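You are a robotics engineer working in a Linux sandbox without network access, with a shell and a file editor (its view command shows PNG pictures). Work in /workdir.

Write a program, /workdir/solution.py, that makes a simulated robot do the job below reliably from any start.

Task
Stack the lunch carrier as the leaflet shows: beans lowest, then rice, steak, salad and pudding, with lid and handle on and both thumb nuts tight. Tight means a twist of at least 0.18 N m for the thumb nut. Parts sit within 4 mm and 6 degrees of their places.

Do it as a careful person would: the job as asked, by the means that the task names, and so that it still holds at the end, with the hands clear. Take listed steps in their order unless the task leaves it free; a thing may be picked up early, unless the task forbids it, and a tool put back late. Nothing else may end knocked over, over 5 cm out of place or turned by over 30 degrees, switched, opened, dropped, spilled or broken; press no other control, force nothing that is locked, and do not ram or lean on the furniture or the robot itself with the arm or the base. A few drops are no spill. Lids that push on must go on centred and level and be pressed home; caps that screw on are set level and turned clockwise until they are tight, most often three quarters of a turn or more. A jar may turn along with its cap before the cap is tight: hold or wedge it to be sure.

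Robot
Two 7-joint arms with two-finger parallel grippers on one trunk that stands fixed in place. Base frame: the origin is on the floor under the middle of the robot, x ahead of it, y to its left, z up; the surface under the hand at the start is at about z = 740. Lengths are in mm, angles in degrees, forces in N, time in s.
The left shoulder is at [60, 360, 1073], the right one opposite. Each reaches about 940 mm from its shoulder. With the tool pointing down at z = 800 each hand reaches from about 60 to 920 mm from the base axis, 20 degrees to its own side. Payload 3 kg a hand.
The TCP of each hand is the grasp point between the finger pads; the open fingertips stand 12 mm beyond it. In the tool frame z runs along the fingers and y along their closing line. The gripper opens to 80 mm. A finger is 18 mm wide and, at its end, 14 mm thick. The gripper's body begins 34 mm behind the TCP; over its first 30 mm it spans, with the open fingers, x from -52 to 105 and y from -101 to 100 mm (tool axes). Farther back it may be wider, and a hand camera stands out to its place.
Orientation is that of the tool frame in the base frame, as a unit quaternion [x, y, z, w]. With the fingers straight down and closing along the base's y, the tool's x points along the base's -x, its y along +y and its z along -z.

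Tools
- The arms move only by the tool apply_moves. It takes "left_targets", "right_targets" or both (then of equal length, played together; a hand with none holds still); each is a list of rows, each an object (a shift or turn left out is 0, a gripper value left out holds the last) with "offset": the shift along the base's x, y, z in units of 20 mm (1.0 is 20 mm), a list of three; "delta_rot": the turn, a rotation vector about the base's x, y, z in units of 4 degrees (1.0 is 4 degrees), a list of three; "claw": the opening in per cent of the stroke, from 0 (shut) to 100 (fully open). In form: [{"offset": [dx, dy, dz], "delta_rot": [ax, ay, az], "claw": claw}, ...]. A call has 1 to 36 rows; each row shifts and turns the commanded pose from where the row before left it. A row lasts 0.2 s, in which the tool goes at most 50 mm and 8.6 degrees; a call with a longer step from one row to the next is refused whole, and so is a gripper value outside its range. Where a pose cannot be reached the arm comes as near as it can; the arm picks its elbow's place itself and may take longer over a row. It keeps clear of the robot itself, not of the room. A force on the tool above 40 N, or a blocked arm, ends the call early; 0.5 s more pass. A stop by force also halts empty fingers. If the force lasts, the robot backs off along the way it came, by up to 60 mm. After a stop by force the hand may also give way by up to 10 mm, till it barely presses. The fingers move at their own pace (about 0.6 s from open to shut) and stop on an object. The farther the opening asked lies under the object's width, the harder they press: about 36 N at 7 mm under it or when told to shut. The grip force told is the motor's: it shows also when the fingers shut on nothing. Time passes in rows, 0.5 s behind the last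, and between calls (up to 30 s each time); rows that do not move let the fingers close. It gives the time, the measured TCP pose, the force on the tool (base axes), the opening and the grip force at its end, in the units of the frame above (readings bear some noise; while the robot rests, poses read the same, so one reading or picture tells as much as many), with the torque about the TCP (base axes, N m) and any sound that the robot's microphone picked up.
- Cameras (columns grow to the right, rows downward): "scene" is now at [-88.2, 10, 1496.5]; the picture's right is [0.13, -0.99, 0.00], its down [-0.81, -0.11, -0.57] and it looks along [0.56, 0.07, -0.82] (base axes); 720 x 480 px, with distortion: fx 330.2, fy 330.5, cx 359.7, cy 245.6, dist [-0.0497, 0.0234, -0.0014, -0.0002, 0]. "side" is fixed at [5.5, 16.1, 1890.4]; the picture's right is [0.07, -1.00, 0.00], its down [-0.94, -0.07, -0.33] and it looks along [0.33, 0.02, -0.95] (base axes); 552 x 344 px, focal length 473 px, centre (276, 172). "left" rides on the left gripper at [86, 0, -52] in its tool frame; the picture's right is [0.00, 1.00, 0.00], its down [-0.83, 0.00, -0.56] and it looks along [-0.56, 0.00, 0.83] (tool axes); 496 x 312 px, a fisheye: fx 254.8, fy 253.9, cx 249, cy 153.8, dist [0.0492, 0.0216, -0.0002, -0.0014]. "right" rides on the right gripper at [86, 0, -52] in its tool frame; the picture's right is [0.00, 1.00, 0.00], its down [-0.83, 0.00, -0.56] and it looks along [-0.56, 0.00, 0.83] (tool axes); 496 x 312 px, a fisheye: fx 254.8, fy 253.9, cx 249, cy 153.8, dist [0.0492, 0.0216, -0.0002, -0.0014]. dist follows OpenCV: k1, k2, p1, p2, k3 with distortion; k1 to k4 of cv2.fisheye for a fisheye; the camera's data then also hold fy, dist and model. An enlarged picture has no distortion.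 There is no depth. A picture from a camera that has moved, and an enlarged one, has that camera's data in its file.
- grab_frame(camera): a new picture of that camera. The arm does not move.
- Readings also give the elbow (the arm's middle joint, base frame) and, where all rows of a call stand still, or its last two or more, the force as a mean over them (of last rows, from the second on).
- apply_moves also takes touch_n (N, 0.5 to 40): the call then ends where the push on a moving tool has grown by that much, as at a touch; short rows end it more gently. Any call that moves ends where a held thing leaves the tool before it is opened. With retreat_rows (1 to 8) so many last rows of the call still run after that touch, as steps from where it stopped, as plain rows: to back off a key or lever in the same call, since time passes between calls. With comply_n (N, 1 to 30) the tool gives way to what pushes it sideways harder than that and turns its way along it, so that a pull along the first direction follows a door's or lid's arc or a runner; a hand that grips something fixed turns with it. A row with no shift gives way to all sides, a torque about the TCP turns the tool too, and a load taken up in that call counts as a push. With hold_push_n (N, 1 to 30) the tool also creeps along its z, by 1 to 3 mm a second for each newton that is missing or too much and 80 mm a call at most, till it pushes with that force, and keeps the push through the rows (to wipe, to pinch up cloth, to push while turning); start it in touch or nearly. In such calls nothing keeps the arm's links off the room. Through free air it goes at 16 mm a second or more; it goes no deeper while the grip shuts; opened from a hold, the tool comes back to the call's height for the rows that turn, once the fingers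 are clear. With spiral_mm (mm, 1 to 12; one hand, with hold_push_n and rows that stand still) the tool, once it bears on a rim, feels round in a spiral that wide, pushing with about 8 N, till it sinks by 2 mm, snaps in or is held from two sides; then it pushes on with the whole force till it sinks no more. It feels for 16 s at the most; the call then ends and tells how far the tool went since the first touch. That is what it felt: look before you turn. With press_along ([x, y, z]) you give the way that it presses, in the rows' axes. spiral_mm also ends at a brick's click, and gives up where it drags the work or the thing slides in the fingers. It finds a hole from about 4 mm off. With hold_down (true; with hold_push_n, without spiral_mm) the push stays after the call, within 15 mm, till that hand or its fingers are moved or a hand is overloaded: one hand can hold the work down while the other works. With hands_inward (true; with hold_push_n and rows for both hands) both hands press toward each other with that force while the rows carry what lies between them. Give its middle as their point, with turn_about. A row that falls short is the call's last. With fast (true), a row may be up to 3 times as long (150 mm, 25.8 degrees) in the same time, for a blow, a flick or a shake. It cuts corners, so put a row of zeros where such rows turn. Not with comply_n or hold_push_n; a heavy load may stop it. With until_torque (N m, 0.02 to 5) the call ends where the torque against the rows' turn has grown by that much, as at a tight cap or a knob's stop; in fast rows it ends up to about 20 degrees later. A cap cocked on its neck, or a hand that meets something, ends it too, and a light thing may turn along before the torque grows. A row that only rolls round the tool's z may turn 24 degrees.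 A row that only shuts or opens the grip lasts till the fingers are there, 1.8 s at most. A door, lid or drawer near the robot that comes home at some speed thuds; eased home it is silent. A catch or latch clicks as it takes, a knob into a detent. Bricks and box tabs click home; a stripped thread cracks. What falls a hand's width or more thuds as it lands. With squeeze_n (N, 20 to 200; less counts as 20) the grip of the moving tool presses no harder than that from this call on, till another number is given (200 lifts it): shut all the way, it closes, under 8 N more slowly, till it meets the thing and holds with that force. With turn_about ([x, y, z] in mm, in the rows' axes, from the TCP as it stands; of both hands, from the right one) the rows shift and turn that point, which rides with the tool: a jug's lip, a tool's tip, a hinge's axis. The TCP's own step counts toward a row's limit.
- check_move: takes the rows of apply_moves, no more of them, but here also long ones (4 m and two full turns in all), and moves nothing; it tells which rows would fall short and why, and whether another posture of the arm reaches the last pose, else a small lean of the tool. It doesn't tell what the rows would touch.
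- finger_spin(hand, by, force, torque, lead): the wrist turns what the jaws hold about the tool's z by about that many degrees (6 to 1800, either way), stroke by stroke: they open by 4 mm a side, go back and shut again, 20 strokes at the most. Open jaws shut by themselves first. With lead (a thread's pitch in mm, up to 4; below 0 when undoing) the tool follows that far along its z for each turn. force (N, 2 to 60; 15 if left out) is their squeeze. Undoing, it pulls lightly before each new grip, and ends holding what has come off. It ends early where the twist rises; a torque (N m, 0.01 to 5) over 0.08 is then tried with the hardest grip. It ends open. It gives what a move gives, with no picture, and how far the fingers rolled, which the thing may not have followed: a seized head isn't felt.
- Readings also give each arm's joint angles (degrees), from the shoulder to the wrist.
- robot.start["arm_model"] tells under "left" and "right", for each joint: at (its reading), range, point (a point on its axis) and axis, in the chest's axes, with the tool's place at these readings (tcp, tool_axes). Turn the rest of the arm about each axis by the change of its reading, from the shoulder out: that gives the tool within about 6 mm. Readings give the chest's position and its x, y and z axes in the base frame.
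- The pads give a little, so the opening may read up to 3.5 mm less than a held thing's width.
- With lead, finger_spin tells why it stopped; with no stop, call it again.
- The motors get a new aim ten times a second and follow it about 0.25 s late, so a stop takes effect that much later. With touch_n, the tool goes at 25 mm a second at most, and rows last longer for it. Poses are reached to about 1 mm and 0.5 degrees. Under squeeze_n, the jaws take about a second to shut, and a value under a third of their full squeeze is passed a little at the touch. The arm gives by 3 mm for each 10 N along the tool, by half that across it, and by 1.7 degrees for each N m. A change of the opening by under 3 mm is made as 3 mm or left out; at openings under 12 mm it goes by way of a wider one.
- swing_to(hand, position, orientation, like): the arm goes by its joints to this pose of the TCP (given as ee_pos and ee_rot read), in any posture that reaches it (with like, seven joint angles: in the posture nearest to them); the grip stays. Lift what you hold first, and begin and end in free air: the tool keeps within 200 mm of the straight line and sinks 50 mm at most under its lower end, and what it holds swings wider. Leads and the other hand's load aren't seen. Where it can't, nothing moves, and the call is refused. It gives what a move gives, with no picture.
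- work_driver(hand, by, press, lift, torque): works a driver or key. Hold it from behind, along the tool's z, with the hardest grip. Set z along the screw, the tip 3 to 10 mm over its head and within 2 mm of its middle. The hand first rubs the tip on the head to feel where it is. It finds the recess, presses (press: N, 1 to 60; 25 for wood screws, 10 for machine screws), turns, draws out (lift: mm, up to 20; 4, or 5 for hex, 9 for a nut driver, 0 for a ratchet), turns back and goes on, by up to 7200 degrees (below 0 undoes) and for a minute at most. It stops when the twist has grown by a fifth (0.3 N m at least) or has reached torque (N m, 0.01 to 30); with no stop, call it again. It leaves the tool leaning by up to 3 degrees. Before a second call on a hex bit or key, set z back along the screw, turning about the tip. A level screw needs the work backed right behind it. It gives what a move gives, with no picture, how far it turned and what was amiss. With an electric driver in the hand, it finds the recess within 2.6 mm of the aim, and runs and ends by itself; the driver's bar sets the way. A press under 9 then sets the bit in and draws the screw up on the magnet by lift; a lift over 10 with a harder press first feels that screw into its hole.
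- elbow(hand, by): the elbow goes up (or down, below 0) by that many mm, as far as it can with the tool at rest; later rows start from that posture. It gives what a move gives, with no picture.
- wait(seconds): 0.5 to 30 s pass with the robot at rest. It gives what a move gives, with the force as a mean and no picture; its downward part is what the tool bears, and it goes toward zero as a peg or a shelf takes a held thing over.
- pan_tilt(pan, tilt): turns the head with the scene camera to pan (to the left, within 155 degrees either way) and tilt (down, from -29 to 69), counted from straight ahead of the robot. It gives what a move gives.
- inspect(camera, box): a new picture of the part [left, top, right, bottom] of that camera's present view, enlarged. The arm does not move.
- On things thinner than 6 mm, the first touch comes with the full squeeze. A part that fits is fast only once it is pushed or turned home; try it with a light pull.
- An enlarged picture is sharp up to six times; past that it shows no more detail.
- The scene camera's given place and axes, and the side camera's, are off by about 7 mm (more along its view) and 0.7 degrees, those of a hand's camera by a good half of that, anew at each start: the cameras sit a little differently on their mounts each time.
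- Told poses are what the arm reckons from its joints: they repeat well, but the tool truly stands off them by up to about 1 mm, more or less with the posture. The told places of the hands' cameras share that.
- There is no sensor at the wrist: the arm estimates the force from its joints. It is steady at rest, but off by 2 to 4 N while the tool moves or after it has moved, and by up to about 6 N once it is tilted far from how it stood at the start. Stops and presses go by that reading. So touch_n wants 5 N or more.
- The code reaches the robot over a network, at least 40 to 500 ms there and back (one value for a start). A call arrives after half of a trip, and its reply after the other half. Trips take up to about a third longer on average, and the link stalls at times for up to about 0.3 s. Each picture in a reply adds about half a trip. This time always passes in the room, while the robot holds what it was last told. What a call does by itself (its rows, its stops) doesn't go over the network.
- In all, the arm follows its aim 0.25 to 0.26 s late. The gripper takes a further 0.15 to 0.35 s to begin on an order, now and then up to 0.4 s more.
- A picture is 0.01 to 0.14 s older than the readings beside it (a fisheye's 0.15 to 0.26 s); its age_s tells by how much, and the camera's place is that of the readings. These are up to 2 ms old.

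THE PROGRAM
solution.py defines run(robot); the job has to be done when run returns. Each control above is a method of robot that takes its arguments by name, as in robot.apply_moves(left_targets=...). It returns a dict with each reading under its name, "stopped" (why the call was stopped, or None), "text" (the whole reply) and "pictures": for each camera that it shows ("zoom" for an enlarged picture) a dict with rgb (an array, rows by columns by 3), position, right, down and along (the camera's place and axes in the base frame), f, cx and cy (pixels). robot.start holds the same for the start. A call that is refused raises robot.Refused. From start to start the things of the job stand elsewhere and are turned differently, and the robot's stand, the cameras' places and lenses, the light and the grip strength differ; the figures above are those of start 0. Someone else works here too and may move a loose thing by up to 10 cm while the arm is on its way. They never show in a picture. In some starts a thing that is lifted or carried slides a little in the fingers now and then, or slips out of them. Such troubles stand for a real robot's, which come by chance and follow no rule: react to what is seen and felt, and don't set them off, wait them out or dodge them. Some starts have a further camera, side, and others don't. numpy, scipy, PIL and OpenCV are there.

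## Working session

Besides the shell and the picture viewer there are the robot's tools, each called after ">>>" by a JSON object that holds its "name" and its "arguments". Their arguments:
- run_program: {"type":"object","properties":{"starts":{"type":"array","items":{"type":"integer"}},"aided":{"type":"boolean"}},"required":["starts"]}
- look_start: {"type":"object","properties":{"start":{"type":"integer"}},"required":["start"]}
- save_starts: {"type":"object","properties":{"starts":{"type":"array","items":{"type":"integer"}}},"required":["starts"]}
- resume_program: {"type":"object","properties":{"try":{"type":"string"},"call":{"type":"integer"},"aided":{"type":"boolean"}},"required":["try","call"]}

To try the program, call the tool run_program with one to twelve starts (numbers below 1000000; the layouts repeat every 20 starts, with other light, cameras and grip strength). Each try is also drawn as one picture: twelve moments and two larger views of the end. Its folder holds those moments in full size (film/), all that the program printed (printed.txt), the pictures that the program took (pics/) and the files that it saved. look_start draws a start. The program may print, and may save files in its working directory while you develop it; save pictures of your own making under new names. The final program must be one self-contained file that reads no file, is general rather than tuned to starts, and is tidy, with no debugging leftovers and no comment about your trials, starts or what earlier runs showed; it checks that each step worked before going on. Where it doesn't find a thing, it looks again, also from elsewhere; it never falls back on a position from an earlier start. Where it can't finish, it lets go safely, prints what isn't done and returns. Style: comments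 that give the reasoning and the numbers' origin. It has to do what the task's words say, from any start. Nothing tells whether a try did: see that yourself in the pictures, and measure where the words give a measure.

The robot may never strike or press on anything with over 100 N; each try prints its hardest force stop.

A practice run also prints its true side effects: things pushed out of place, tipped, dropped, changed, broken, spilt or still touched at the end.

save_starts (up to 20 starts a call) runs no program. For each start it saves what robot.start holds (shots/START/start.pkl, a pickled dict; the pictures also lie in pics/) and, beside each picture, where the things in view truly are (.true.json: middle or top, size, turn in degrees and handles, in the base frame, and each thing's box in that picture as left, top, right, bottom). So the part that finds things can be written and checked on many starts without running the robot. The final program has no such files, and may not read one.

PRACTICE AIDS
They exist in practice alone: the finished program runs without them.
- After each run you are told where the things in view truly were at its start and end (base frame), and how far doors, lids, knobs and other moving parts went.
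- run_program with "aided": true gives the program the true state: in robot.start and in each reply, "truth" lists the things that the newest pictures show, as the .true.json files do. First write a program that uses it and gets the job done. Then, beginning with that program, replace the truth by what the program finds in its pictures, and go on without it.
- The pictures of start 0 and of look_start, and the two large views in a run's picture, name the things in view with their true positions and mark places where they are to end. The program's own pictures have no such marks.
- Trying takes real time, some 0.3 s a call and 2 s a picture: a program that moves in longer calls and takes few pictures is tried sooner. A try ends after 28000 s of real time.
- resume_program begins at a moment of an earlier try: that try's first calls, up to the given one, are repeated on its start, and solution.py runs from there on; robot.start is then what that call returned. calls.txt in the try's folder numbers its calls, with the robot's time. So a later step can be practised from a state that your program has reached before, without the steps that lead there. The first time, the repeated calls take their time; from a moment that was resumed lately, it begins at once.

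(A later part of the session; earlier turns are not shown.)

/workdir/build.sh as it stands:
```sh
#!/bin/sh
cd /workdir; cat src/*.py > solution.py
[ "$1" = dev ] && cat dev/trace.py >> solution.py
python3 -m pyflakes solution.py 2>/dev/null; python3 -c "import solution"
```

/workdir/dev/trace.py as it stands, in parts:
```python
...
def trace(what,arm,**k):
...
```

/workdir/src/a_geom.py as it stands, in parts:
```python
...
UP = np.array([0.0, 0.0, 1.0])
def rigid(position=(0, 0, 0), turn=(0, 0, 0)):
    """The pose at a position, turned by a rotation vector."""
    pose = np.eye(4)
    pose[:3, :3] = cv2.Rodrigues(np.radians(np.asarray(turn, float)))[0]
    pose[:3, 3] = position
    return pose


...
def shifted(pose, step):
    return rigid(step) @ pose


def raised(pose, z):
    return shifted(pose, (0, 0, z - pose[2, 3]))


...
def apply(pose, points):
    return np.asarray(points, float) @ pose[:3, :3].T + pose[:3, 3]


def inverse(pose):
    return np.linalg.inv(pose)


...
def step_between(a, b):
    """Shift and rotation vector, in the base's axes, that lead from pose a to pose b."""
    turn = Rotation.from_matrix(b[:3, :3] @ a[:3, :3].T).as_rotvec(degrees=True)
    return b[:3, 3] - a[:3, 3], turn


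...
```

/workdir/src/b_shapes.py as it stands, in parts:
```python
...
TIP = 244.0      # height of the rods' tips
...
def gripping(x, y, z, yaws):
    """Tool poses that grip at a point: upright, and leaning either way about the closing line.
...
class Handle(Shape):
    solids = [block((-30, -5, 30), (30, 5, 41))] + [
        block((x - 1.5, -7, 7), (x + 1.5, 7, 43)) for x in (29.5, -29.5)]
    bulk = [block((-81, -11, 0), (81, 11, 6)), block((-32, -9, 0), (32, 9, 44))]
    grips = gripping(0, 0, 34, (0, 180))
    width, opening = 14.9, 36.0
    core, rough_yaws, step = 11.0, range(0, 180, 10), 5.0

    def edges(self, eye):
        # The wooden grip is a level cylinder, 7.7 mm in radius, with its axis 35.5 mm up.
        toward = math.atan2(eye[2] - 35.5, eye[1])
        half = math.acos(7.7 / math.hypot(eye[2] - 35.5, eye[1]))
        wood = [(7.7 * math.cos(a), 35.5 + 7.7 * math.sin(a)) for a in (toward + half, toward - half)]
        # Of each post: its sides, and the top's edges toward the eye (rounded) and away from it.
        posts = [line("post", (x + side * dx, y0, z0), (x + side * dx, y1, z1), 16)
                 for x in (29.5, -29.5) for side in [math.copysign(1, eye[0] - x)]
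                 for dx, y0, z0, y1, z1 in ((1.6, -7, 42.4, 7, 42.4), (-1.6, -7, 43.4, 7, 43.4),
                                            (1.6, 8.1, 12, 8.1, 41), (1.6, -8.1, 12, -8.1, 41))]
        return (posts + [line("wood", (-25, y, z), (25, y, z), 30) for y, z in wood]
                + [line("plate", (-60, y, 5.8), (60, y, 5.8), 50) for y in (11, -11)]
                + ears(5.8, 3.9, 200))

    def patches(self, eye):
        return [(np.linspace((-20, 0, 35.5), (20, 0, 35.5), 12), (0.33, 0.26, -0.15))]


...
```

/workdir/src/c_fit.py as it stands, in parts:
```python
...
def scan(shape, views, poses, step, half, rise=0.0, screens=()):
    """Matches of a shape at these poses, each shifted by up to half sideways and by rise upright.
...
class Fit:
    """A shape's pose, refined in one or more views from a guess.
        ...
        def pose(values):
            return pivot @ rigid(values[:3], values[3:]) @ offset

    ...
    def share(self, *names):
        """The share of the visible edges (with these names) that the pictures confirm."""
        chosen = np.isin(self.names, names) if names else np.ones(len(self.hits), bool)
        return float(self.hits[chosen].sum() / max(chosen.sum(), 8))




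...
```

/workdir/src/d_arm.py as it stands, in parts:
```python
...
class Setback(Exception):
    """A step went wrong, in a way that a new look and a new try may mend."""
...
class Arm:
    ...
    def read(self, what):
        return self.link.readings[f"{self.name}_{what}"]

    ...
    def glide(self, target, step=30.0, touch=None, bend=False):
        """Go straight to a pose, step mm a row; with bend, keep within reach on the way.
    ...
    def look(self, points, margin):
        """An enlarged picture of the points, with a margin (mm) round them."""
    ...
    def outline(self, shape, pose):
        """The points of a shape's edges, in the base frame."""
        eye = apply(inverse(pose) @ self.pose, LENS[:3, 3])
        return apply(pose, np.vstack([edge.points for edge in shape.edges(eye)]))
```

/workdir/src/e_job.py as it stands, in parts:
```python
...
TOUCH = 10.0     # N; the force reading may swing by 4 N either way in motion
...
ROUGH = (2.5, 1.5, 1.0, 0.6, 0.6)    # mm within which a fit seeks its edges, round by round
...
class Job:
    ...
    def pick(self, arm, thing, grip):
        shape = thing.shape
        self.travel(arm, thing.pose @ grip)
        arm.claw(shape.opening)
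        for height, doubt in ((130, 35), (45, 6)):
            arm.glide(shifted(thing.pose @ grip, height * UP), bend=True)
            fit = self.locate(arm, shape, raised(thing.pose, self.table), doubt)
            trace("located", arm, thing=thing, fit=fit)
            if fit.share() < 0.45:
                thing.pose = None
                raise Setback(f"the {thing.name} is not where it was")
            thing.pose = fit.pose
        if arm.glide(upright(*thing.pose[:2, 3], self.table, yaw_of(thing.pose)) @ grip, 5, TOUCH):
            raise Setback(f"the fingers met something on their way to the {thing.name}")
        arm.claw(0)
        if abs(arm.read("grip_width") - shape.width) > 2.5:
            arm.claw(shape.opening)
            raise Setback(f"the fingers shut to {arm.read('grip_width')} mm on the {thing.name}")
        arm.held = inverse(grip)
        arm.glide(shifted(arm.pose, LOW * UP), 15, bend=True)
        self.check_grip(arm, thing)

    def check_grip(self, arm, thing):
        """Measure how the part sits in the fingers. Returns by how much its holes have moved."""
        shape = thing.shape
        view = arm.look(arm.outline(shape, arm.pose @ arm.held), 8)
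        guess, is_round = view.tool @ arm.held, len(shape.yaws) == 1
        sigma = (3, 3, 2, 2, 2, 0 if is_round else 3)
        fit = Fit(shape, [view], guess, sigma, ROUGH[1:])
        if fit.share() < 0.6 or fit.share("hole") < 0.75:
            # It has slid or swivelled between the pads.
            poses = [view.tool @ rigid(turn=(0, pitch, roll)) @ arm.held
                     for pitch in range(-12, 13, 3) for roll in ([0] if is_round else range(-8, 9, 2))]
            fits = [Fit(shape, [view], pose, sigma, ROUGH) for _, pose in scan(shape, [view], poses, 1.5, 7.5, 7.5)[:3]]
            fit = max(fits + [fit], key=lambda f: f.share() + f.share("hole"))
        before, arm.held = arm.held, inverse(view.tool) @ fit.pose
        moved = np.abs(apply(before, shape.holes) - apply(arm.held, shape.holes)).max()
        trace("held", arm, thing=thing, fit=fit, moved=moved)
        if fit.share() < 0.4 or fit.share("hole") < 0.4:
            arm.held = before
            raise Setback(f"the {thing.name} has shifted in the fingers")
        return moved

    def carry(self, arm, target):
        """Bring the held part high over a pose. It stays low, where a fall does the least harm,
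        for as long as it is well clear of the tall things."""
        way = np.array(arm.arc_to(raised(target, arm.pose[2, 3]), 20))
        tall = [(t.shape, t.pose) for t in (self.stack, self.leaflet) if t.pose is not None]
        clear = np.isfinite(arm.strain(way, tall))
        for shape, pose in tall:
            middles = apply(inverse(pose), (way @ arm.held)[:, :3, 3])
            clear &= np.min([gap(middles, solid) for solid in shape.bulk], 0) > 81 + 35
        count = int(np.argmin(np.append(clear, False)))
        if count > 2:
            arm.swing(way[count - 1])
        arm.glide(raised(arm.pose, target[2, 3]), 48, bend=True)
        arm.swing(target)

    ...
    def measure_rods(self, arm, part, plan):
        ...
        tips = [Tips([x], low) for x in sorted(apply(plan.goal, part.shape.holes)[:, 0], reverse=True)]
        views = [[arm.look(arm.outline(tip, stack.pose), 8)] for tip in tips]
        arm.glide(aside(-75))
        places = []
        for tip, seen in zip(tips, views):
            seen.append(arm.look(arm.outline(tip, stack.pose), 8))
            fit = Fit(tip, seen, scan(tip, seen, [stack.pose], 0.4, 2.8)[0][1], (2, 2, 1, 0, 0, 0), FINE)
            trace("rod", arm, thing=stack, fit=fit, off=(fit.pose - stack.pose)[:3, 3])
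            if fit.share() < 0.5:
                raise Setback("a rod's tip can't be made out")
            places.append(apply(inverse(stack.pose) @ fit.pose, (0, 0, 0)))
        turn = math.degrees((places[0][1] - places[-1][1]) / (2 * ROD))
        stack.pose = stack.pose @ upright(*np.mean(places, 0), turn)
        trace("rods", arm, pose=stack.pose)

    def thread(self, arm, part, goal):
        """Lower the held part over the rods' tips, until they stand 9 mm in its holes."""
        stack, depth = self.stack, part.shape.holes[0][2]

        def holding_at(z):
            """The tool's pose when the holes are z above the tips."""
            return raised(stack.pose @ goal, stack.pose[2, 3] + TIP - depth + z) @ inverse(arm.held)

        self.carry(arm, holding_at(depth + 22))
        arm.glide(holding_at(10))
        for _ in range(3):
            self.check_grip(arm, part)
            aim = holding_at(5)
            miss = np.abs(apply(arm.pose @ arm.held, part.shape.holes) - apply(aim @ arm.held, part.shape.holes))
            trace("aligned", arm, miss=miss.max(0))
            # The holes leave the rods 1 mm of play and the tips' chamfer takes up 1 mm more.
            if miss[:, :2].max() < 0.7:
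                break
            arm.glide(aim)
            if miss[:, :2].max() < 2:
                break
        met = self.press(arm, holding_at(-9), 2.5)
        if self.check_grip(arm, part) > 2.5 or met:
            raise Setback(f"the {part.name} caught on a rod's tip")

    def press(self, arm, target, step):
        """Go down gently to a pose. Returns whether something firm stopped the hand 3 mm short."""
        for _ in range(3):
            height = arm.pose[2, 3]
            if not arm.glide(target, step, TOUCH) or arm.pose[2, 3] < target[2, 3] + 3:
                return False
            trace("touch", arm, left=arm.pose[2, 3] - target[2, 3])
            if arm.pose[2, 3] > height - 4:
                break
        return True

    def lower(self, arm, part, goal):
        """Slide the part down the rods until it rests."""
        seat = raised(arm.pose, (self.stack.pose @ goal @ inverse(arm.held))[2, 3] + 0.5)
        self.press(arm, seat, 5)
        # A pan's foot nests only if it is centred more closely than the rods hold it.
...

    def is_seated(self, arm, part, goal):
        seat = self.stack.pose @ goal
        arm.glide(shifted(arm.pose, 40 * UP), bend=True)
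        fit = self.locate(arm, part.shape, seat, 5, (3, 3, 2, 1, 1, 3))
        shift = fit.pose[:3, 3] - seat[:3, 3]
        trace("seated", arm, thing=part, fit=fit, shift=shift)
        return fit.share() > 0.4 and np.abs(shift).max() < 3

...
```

View /workdir/pics/m.png

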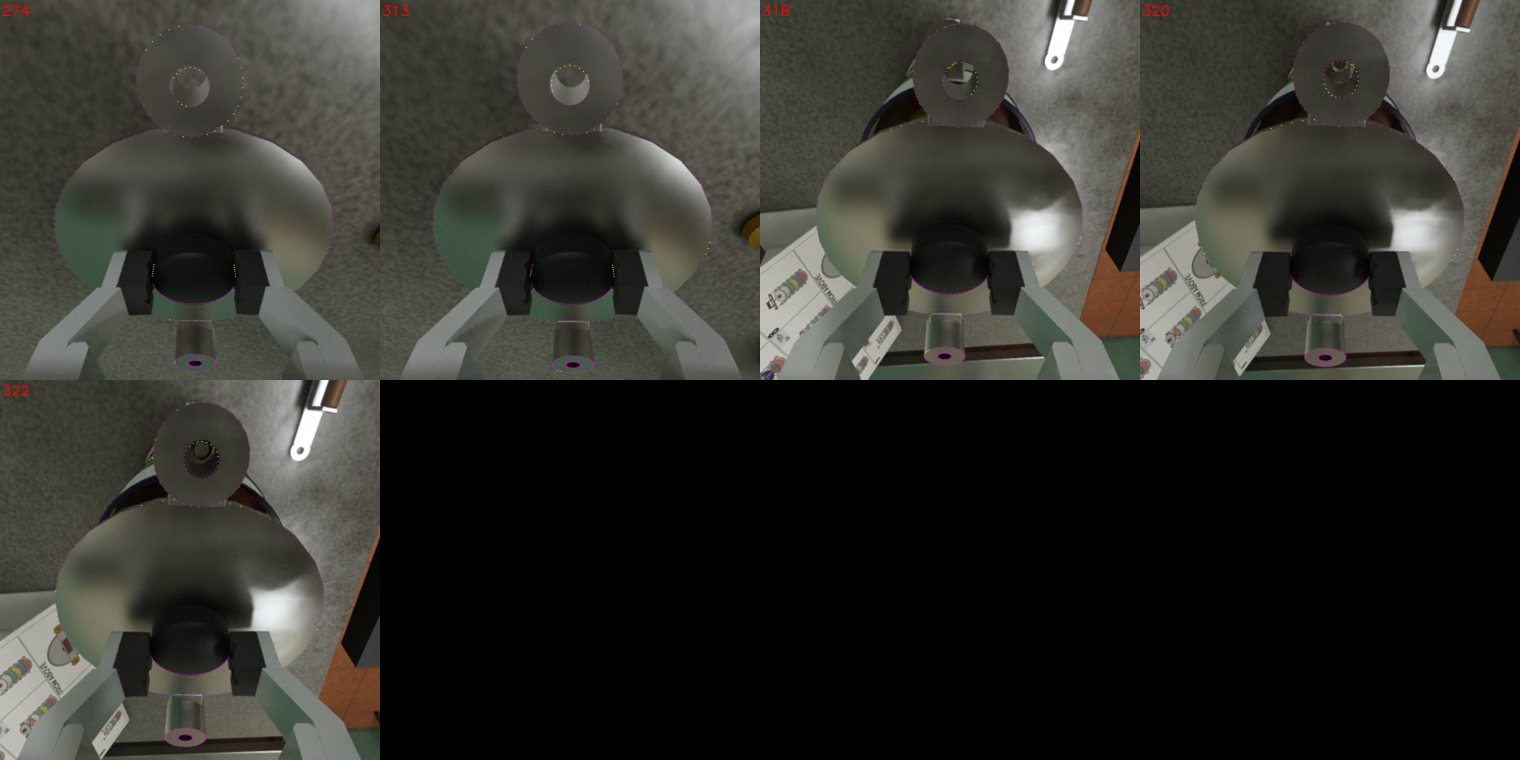

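```bash
cd /workdir && python3 - <<'EOF'
p='src/b_shapes.py'; s=open(p).read()
s=s.replace('''    grips = gripping(0, 0, 34, (0, 180))
    width, opening = 14.9, 36.0
''','''    # Across its two posts: the camera then sees it broadside, with both holes.
    grips = gripping(0, 0, 34, (90, 270))
    width, opening = 62.0, 80.0
''')
open(p,'w').write(s)
p='src/e_job.py'; s=open(p).read()
old=s[s.index('    def check_grip'):s.index('    def carry')]
new='''    def check_grip(self, arm, thing):
        """Measure how the part sits in the fingers; it may slide or swivel between the pads."""
        shape = thing.shape
        view = arm.look(arm.outline(shape, arm.pose @ arm.held), 8)
        rolls = range(-6, 7, 2) if len(shape.yaws) > 1 else [0]

        def fit_from(guess):
            return Fit(shape, [view], guess, (3, 0.7, 3, 1.2, 2, 3 * (len(rolls) > 1)), ROUGH, pivot=view.tool)

        fit = fit_from(view.tool @ arm.held)
        if fit.share() < 0.72:
            poses = [view.tool @ rigid(turn=(0, pitch, roll)) @ arm.held
                     for pitch in range(-9, 10, 3) for roll in rolls]
            other = max((fit_from(pose) for _, pose in scan(shape, [view], poses, 1.2, 6, 7.2)[:3]), key=Fit.share)
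            fit = other if other.share() > fit.share() + 0.05 else fit
        before, arm.held = arm.held, inverse(view.tool) @ fit.pose
        trace("held", arm, thing=thing, fit=fit, before=before,
              slid=np.concatenate(step_between(np.eye(4), arm.held @ inverse(before))))
        if fit.share() < 0.4:
            arm.held = before
            raise Setback(f"the {thing.name} has shifted in the fingers")

'''
s=s.replace(old,new)
old=s[s.index('    def thread(self'):s.index('    def is_seated')]
new='''    def thread(self, arm, part, goal):
        """Lower the held part over the rods' tips, until they stand 9 mm in its holes."""
        stack, holes = self.stack, part.shape.holes
        at_tips = raised(stack.pose @ goal, stack.pose[2, 3] + TIP - holes[0][2])

        def holding_at(z):
            return shifted(at_tips, z * UP) @ inverse(arm.held)

        def holes_off():
            self.check_grip(arm, part)
            return apply(arm.pose @ arm.held, holes) - apply(at_tips, holes)

        self.carry(arm, holding_at(holes[0][2] + 22))
        for _ in range(3):
            arm.glide(holding_at(12))
            for _ in range(3):
                # The holes leave the rods 1 mm of play and the tips' chamfer takes up 1 mm more;
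                # a short move ends within 0.5 mm.
                miss = np.abs(holes_off()[:, :2]).max()
                trace("aligned", arm, miss=miss)
                if miss > 0.7:
                    arm.glide(holding_at(6))
                if miss < 2:
                    break
            arm.glide(holding_at(-9), 2.5, TOUCH)
            off = holes_off()
            trace("entered", arm, off=off)
            if off[:, 2].max() < -4 and np.abs(off[:, :2]).max() < 3.5:
                return
            arm.glide(shifted(arm.pose, 25 * UP))
        raise Setback(f"the {part.name} catches on a rod's tip")

    def lower(self, arm, part, goal):
        """Slide the part down the rods until it rests."""
        seat = shifted(self.stack.pose @ goal, 0.5 * UP)
        # A pan's foot nests only if it is centred more closely than the rods hold it.
        for x, y in ((0, 0), (0, 0), (1, 0), (-1, 0), (0, 1), (0, -1), (1, 1), (-1, -1)):
            arm.glide(seat @ rigid((x, y, 0)) @ inverse(arm.held), 5, TOUCH)
            self.check_grip(arm, part)
            height = (arm.pose @ arm.held)[2, 3] - seat[2, 3]
            trace("lowered", arm, off=height)
            if height < 2.2:
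                return
            arm.glide(shifted(arm.pose, 4 * UP))
        raise Setback(f"the {part.name} sticks on the rods")

'''
s=s.replace(old,new)
s=s.replace('if fit.share() < 0.5:\n                raise Setback("a rod','if fit.share() < 0.45:\n                raise Setback("a rod')
open(p,'w').write(s)
EOF
./build.sh dev
```

```text
(no output)
```

>>> {"name": "run_program", "arguments": {"starts": [3,10], "aided": true}}

```text
start 3: the program ran to its end; ended at 527 s after 324 calls; force stops 0; side effects: none; picture: runs/016_start3/film.png
truly, at the start (base frame, mm): carrier frame middle [637.0, 13.0, 862.0], turned 113.0 degrees; bean pan middle [518.0, 463.0, 761.0], turned -96.0 degrees; rice pan middle [555.0, -188.0, 761.0], turned 158.0 degrees; steak pan middle [302.0, -63.0, 761.0], turned 90.0 degrees; salad pan middle [318.0, 333.0, 761.0], turned -75.0 degrees; pudding pan middle [512.0, 229.0, 761.0], turned -56.0 degrees; carrier lid middle [630.0, -420.0, 752.0], turned -126.0 degrees; carrying handle middle [459.0, 23.0, 762.0], turned -66.0 degrees; thumb nut middle [410.0, -284.0, 747.0], turned -100.0 degrees; thumb nut middle [339.0, -336.0, 747.0], turned -96.0 degrees; carrier leaflet middle [755.0, 451.0, 873.0], turned -94.0 degrees
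truly, at the end (base frame, mm): carrier frame middle [637.0, 13.0, 862.0], turned 113.0 degrees; bean pan middle [637.0, 13.0, 768.0], turned -67.0 degrees; rice pan middle [637.0, 12.0, 806.0], turned -68.0 degrees; steak pan middle [637.0, 13.0, 844.0], turned 113.0 degrees; salad pan middle [637.0, 12.0, 882.0], turned -67.0 degrees; pudding pan middle [636.0, 14.0, 920.0], turned -67.0 degrees; carrier lid middle [637.0, 13.0, 947.0], turned -67.0 degrees; carrying handle middle [459.0, 23.0, 762.0], turned -66.0 degrees; thumb nut middle [410.0, -284.0, 747.0], turned -100.0 degrees; thumb nut middle [339.0, -336.0, 747.0], turned -96.0 degrees
Not done: handle, first thumb nut, second thumb nut

start 10: the program ran to its end; ended at 415 s after 288 calls; force stops 0; side effects: none; picture: runs/016_start10/film.png
truly, at the start (base frame, mm): carrier frame middle [497.0, -37.0, 862.0], turned 178.0 degrees; bean pan middle [614.0, 331.0, 761.0], turned -53.0 degrees; rice pan middle [702.0, -149.0, 761.0], turned -63.0 degrees; steak pan middle [427.0, 148.0, 761.0], turned -64.0 degrees; salad pan middle [443.0, 372.0, 761.0], turned -89.0 degrees; pudding pan middle [622.0, 140.0, 761.0], turned 5.0 degrees; carrier lid middle [510.0, -316.0, 752.0], turned 78.0 degrees; carrying handle middle [726.0, -434.0, 762.0], turned 153.0 degrees; thumb nut middle [596.0, -537.0, 747.0], turned 76.0 degrees; thumb nut middle [483.0, -166.0, 747.0], turned -26.0 degrees; carrier leaflet middle [894.0, 283.0, 873.0], turned -92.0 degrees
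truly, at the end (base frame, mm): carrier frame middle [497.0, -37.0, 862.0], turned 178.0 degrees; bean pan middle [497.0, -37.0, 768.0], turned -2.0 degrees; rice pan middle [497.0, -37.0, 806.0], turned -2.0 degrees; steak pan middle [497.0, -37.0, 844.0], turned -2.0 degrees; salad pan middle [496.0, -37.0, 882.0], turned 178.0 degrees; pudding pan middle [497.0, -37.0, 920.0], turned -2.0 degrees; carrier lid middle [496.0, -37.0, 947.0], turned 178.0 degrees; carrying handle middle [726.0, -434.0, 762.0], turned 153.0 degrees; thumb nut middle [596.0, -537.0, 747.0], turned 76.0 degrees; thumb nut middle [483.0, -166.0, 747.0], turned -26.0 degrees
Not done: handle, first thumb nut, second thumb nut
```

```bash
cd /workdir && ls && wc -l src/*.py dev/trace.py && cat build.sh && grep -A12 "plan . handle" runs/016_start*/trace.txt | head -80
```

```text
build.sh
dev
mont.py
pics
runs
shots
solution.py
src
src_v1
start0
   89 src/a_geom.py
  249 src/b_shapes.py
  317 src/c_fit.py
  254 src/d_arm.py
  434 src/e_job.py
   65 dev/trace.py
 1408 total
#!/bin/sh
cd /workdir; cat src/*.py > solution.py
[ "$1" = dev ] && cat dev/trace.py >> solution.py
python3 -m pyflakes solution.py 2>/dev/null; python3 -c "import solution"
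runs/016_start10/trace.txt:257 t380.6 plan r handle strain 0.04 lean 0 
runs/016_start10/trace.txt-262 t387.4 stack r frame share 0.92 hole 0.94 err [0.5, -0.8, -0.8] -0.1 tilt 0.1/0 
runs/016_start10/trace.txt-266 t389.8 rod r frame share 0.13 hole 0.00  off [-3.28, 1.49, -0.0]
runs/016_start10/trace.txt-266 t389.8 setback a rod's tip can't be made out  
runs/016_start10/trace.txt:266 t389.8 plan r handle strain 0.04 lean 0 
runs/016_start10/trace.txt-271 t396.2 stack r frame share 0.94 hole 0.95 err [0.3, -0.3, -0.9] -0.0 tilt 0.2/0 
runs/016_start10/trace.txt-275 t398.6 rod r frame share 0.09 hole 0.00  off [-2.85, -2.3, 0.0]
runs/016_start10/trace.txt-275 t398.6 setback a rod's tip can't be made out  
runs/016_start10/trace.txt:275 t398.6 plan r handle strain 0.04 lean 0 
runs/016_start10/trace.txt-280 t405.1 stack r frame share 0.92 hole 0.94 err [0.4, -0.3, -0.6] -0.1 tilt 0.2/0 
runs/016_start10/trace.txt-284 t407.6 rod r frame share 0.13 hole 0.00  off [2.22, 2.82, 0.0]
runs/016_start10/trace.txt-284 t407.6 setback a rod's tip can't be made out  
--
runs/016_start3/trace.txt:292 t484.2 plan r handle strain 0.04 lean 0 
runs/016_start3/trace.txt-297 t491.0 stack r frame share 0.91 hole 0.85 err [2.1, -1.6, -0.3] -0.6 tilt 0.1/0 
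runs/016_start3/trace.txt-301 t494.9 rod r frame share 0.07 hole 0.00  off [-3.19, 3.62, -0.0]
runs/016_start3/trace.txt-301 t494.9 setback a rod's tip can't be made out  
runs/016_start3/trace.txt:301 t494.9 plan r handle strain 0.04 lean 0 
runs/016_start3/trace.txt-306 t501.9 stack r frame share 0.90 hole 0.85 err [2.0, -1.8, -0.3] -0.7 tilt 0.1/0 
runs/016_start3/trace.txt-310 t505.9 rod r frame share 0.07 hole 0.00  off [-2.72, -2.67, 0.0]
runs/016_start3/trace.txt-310 t505.9 setback a rod's tip can't be made out  
runs/016_start3/trace.txt:310 t505.9 plan r handle strain 0.04 lean 0 
runs/016_start3/trace.txt-315 t512.8 stack r frame share 0.89 hole 0.85 err [1.8, -1.8, -0.3] -0.7 tilt 0.1/0 
runs/016_start3/trace.txt-319 t516.8 rod r frame share 0.05 hole 0.00  off [-1.73, -1.86, 0.0]
runs/016_start3/trace.txt-319 t516.8 setback a rod's tip can't be made out  
```

```bash
cd /workdir && cat src/a_geom.py src/b_shapes.py
```

```text
import collections
import itertools
import math

import cv2
import numpy as np
from scipy import ndimage
from scipy.spatial.transform import Rotation

# --------------------------------------------------------------------------------------------
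# Poses: 4 x 4 matrices, in mm and degrees
# --------------------------------------------------------------------------------------------

UP = np.array([0.0, 0.0, 1.0])


def rigid(position=(0, 0, 0), turn=(0, 0, 0)):
    """The pose at a position, turned by a rotation vector."""
    pose = np.eye(4)
    pose[:3, :3] = cv2.Rodrigues(np.radians(np.asarray(turn, float)))[0]
    pose[:3, 3] = position
    return pose


def upright(x, y, z, yaw):
    return rigid((x, y, z), (0, 0, yaw))


def pointing_down(x, y, z, yaw):
    """A tool pose with the fingers straight down and the tool's x along the heading yaw."""
    return upright(x, y, z, yaw) @ rigid(turn=(180, 0, 0))


def shifted(pose, step):
    return rigid(step) @ pose


def raised(pose, z):
    return shifted(pose, (0, 0, z - pose[2, 3]))


def turned(pose, angle):
    """The pose turned about the vertical through its own origin."""
    return upright(*pose[:3, 3], angle) @ shifted(pose, -pose[:3, 3])


def turns_of(pose, angles):
    return [turned(pose, angle) for angle in angles]


def apply(pose, points):
    return np.asarray(points, float) @ pose[:3, :3].T + pose[:3, 3]


def inverse(pose):
    return np.linalg.inv(pose)


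def yaw_of(pose):
    return math.degrees(math.atan2(pose[1, 0], pose[0, 0]))


def tilt_of(pose):
    return math.degrees(math.acos(min(1.0, abs(pose[2, 2]))))


def wrap(angle, period=360.0):
    return (angle + period / 2) % period - period / 2


def unit(vectors):
    return vectors / np.maximum(np.linalg.norm(vectors, axis=-1, keepdims=True), 1e-9)


def dot(a, b):
    return np.sum(a * b, axis=-1)


def step_between(a, b):
    """Shift and rotation vector, in the base's axes, that lead from pose a to pose b."""
    turn = Rotation.from_matrix(b[:3, :3] @ a[:3, :3].T).as_rotvec(degrees=True)
    return b[:3, 3] - a[:3, 3], turn


def apart(a, b):
    """The distance between two poses on the table's plane."""
    return float(np.linalg.norm(a[:2, 3] - b[:2, 3]))




# --------------------------------------------------------------------------------------------
# The carrier's parts, as measured in enlarged pictures. Each has its origin in the middle of
# its underside, z up and its holes along x.
# --------------------------------------------------------------------------------------------

ROD = 70.0       # from the carrier's middle to each rod, and so to each hole
TIP = 244.0      # height of the rods' tips

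# sense: +1 if the tone rises toward the right of the edge's run, -1 if it falls, 0 if either.
Edge = collections.namedtuple("Edge", "name points sense")
Solid = collections.namedtuple("Solid", "low high is_round")


def ring(x, z, radius, start=0, end=360, count=40):
    angles = np.radians(np.linspace(start, end, count, endpoint=False))
    return np.stack([x + radius * np.cos(angles), radius * np.sin(angles), z + 0 * angles], 1)


def arc(name, *args, **keywords):
    return Edge(name, ring(*args, **keywords), 0)


def line(name, start, end, count):
    return Edge(name, np.linspace(start, end, count), 0)


def bearing(eye, x=0.0):
    return math.degrees(math.atan2(eye[1], eye[0] - x))


def flanks(name, x, radius, low, high, eye, count):
    """The two outlines of an upright cylinder, as the eye sees it."""
    half = math.degrees(math.acos(min(1.0, radius / max(math.hypot(eye[0] - x, eye[1]), 1e-6))))
    feet = ring(x, low, radius, bearing(eye, x) - half, bearing(eye, x) + 3 * half, 2)
    return [line(name, foot, foot + (high - low) * UP, count) for foot in feet]


def ears(z, hole, sweep):
    """The two holes and, over sweep degrees, the outlines of the ears round them."""
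    return [edge for x, out in ((ROD, 0), (-ROD, 180)) for edge in (
        arc("hole", x, z, hole, count=24),
        arc("ear", x, z, 11, out - sweep / 2, out + sweep / 2, count=36))]


def drum(x, radius, low, high):
    return Solid(np.array([x - radius, -radius, low]), np.array([x + radius, radius, high]), True)


def block(low, high):
    return Solid(np.array(low, float), np.array(high, float), False)


def gripping(x, y, z, yaws):
    """Tool poses that grip at a point: upright, and leaning either way about the closing line.

    A lean of 10 degrees moves the wrist by 36 mm, for things at the ends of the arms' reach.
    """
    return [pointing_down(x, y, z, yaw) @ rigid(turn=(0, lean, 0))
            for yaw in yaws for lean in (0, 10, -10)]


class Shape:
    solids = []             # lie just inside the part: what it hides from view
    bulk = []               # lie just outside it: what the arm keeps clear of
    core = 55.0             # nothing else can lie within this distance of its middle
    yaws = range(0, 180, 4)         # the turns in which it looks different
    rough_yaws, step = [0], 6.0     # the turns and the grid that do to notice it on the table
    holes = [(ROD, 0, 0), (-ROD, 0, 0)]    # where the rods enter it
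    behind_hand = True      # whether the camera's own hand can hide it

    def edges(self, eye):
        """The outlines that it shows to an eye at this place in its own frame."""
        raise NotImplementedError

    def patches(self, eye):
        """(points, tint) for surfaces of a telling colour; TopView explains the tints."""
        return []


class Pan(Shape):
    solids = [drum(0, 52.6, 0, 39)]
    bulk = [drum(0, 56, 0, 42), block((-81, -11, 0), (81, 11, 34))]
    # A pan is wider than the jaws, so it is pinched by its wall, midway between the ears.
    # The fingertips then stay 3 mm above the food.
    grips = gripping(0, 54, 40, (0, 180)) + gripping(0, -54, 40, (0, 180))
    width, opening = 4.3, 20.0
    holes = [(ROD, 0, 30), (-ROD, 0, 30)]

    def __init__(self, food, wall):
        self.food, self.wall = food, wall

    def edges(self, eye):
        # The rim is a dark wire, 1.2 mm in radius: it shows one edge to either side.
        wire = ring(0, 41.1, 54.0, count=120)
        side = 1.2 * unit(np.cross(np.cross(UP, wire), eye - wire))
        return [Edge("rim", wire + side, 1), Edge("rim", wire - side, -1)] + ears(34, 4.0, 240)

    def patches(self, eye):
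        food = np.vstack([ring(0, 26, r, count=r // 2) for r in (10, 24)])
        wall = ring(0, 14, 53, bearing(eye) - 45, bearing(eye) + 45, 12)
        from_above = math.hypot(*eye[:2]) < 0.3 * eye[2]
        return [(food, self.food)] + ([] if from_above else [(wall, self.wall)])


class Lid(Shape):
    solids = [drum(0, 14.5, 0, 21), drum(0, 55, 0, 8)] + [drum(x, 10.3, 0, 23) for x in (ROD, -ROD)]
    bulk = [drum(0, 56, 0, 12), block((-81, -16, 0), (81, 16, 24))]
    # By the knob, the fingertips 2.5 mm above the dome; both bosses are then in the camera's view.
    grips = gripping(0, 0, 26, (0, 180))
    width, opening = 30.8, 50.0

    def edges(self, eye):
        near = bearing(eye)
        return ([arc("disc", 0, 9, 56, count=100), arc("knob", 0, 22, 15.8, near + 100, near + 260)]
                + flanks("knob", 0, 15.8, 17, 22, eye, 6) + ears(24, 3.9, 360))

    def patches(self, eye):
        return [(ring(0, 22, 8, count=12), (-0.06, -0.09, -0.85))]


class Handle(Shape):
    solids = [block((-30, -5, 30), (30, 5, 41))] + [
        block((x - 1.5, -7, 7), (x + 1.5, 7, 43)) for x in (29.5, -29.5)]
    bulk = [block((-81, -11, 0), (81, 11, 6)), block((-32, -9, 0), (32, 9, 44))]
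    # Across its two posts: the camera then sees it broadside, with both holes.
    grips = gripping(0, 0, 34, (90, 270))
    width, opening = 62.0, 80.0
    core, rough_yaws, step = 11.0, range(0, 180, 10), 5.0

    def edges(self, eye):
        # The wooden grip is a level cylinder, 7.7 mm in radius, with its axis 35.5 mm up.
        toward = math.atan2(eye[2] - 35.5, eye[1])
        half = math.acos(7.7 / math.hypot(eye[2] - 35.5, eye[1]))
        wood = [(7.7 * math.cos(a), 35.5 + 7.7 * math.sin(a)) for a in (toward + half, toward - half)]
        # Of each post: its sides, and the top's edges toward the eye (rounded) and away from it.
        posts = [line("post", (x + side * dx, y0, z0), (x + side * dx, y1, z1), 16)
                 for x in (29.5, -29.5) for side in [math.copysign(1, eye[0] - x)]
                 for dx, y0, z0, y1, z1 in ((1.6, -7, 42.4, 7, 42.4), (-1.6, -7, 43.4, 7, 43.4),
                                            (1.6, 8.1, 12, 8.1, 41), (1.6, -8.1, 12, -8.1, 41))]
        return (posts + [line("wood", (-25, y, z), (25, y, z), 30) for y, z in wood]
                + [line("plate", (-60, y, 5.8), (60, y, 5.8), 50) for y in (11, -11)]
                + ears(5.8, 3.9, 200))

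    def patches(self, eye):
        return [(np.linspace((-20, 0, 35.5), (20, 0, 35.5), 12), (0.33, 0.26, -0.15))]


class Nut(Shape):
    solids = [drum(0, 12.5, 0, 12)]
    bulk = [drum(0, 14, 0, 14)]
    core, yaws, step = 11.0, [0], 2.5
    grips = gripping(0, 0, 15, range(0, 360, 30))
    width, opening = 26.5, 42.0
    holes = [(0, 0, 0)]

    def edges(self, eye):
        return [arc("hole", 0, 14, 3.25, count=30), arc("knurl", 0, 13, 13.5, count=72)]

    def patches(self, eye):
        return [(ring(0, 14, 9, count=12), (0.24, 1.22, -0.42))]


class Plate(Shape):
    """The foot of the frame."""
    solids = [drum(0, 59, 0, 6)]
    bulk = [drum(0, 60, 0, 7), block((-81, -11, 0), (81, 11, 7))]

    def edges(self, eye):
        return [arc("plate", 0, 7, 60, start, start + 156, 60) for start in (12, 192)]

    def patches(self, eye):
        return [(ring(0, 7, 35, count=12), (-0.08, 0.03, 0.15))]


class Tips(Shape):
    """The threaded ends of the rods, down to the height low."""

    def __init__(self, places=(ROD, -ROD), low=TIP - 23):
        self.places, self.low = places, low

    def edges(self, eye):
        return [edge for x in self.places for edge in
                [arc("tip", x, TIP, 2, count=24)] + flanks("rod", x, 3, self.low, TIP - 3, eye, 20)]


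class Stack(Shape):
    """The frame with what is on it so far; of that, only the top part is looked for."""
    # The empty frame is light enough to lift by one rod, with the jaws bearing its moment.
    grips = gripping(ROD, 0, TIP - 8, (90, 270)) + gripping(-ROD, 0, TIP - 8, (90, 270))
    width, opening = 6.0, 24.0
    rough_yaws = range(0, 180, 10)

    def __init__(self, layers=((Plate(), np.zeros(3)),)):
        """layers: (shape, place) of the foot and of each part on it."""
        self.layers = list(layers)
        # The lid hides the pans, as each pan hides those under it; handle and nuts hide little.
        cover = max(k for k, (shape, _) in enumerate(layers) if shape.core == Shape.core)
        self.shown = self.layers[cover:]
        self.solids = [Solid(s.low + place, s.high + place, s.is_round)
                       for shape, place in self.shown for s in shape.solids]
        self.bulk = [Solid(s.low + place * (1, 1, 0), s.high + place, s.is_round)
                     for shape, place in self.layers[:1] + self.shown for s in shape.bulk]
        self.height = max(s.high[2] for s in self.bulk if s.high[0] > ROD > s.low[0] + ROD)
        self.bulk += [drum(x, 3, 0, TIP) for x in (ROD, -ROD)]
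        self.rods = Tips(low=self.height + 3)

    def edges(self, eye):
        return self.rods.edges(eye) + [e._replace(points=e.points + place)
                                       for shape, place in self.shown for e in shape.edges(eye - place)]

    def patches(self, eye):
        shape, place = self.shown[0]
        return [(points + place, tint) for points, tint in shape.patches(eye - place)]


class Leaflet(Shape):
    """A white board, 420 by 300 mm, that faces the robot and leans back by 28 degrees."""
    bulk = [block((x, -210, 0), (193, 210, z)) for x, z in ((0, 70), (35, 135), (70, 200), (105, 265))]
    core, yaws, rough_yaws, step = 0.0, range(-30, 31), range(-28, 29, 4), 8.0

    def edges(self, eye):
        return [line("foot", (0, -205, 2), (0, 205, 2), 80)] + [
            line("side", (5, y, 10), (106, y, 200), 40) for y in (210, -210)]

    def patches(self, eye):
        return [(np.linspace((15, -190, 28), (15, 190, 28), 15), (-0.02, -0.09, 0.63))]


class Fingers(Shape):
    """In the tool's frame: each finger's end, and the seams between its dark pad and its body."""
    behind_hand = False

    def __init__(self, opening):
        self.half = opening / 2

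    def edges(self, eye):
        lines = [((9.3, 4, 9.9), (9.3, 12.5, 9.9), 0), ((9.3, 9, 9), (9.3, 9, -4), -1),
                 ((8, 7.2, -5.9), (-8, 7.2, -5.9), -1)]
        return [Edge("finger", (np.linspace(start, end, 14) + (0, self.half, 0)) * (1, side, 1), side * sense)
                for side in (1, -1) for start, end, sense in lines]


def hand_solids(opening):
    """In the tool's frame: the fingers and the gripper's body, which block the camera's view."""
    half = opening / 2
    return [block((-11, half, -40), (11, half + 26, 13)), block((-11, -half - 26, -40), (11, -half, 13)),
            block((-25, -100, -90), (22, 100, -35))]
```

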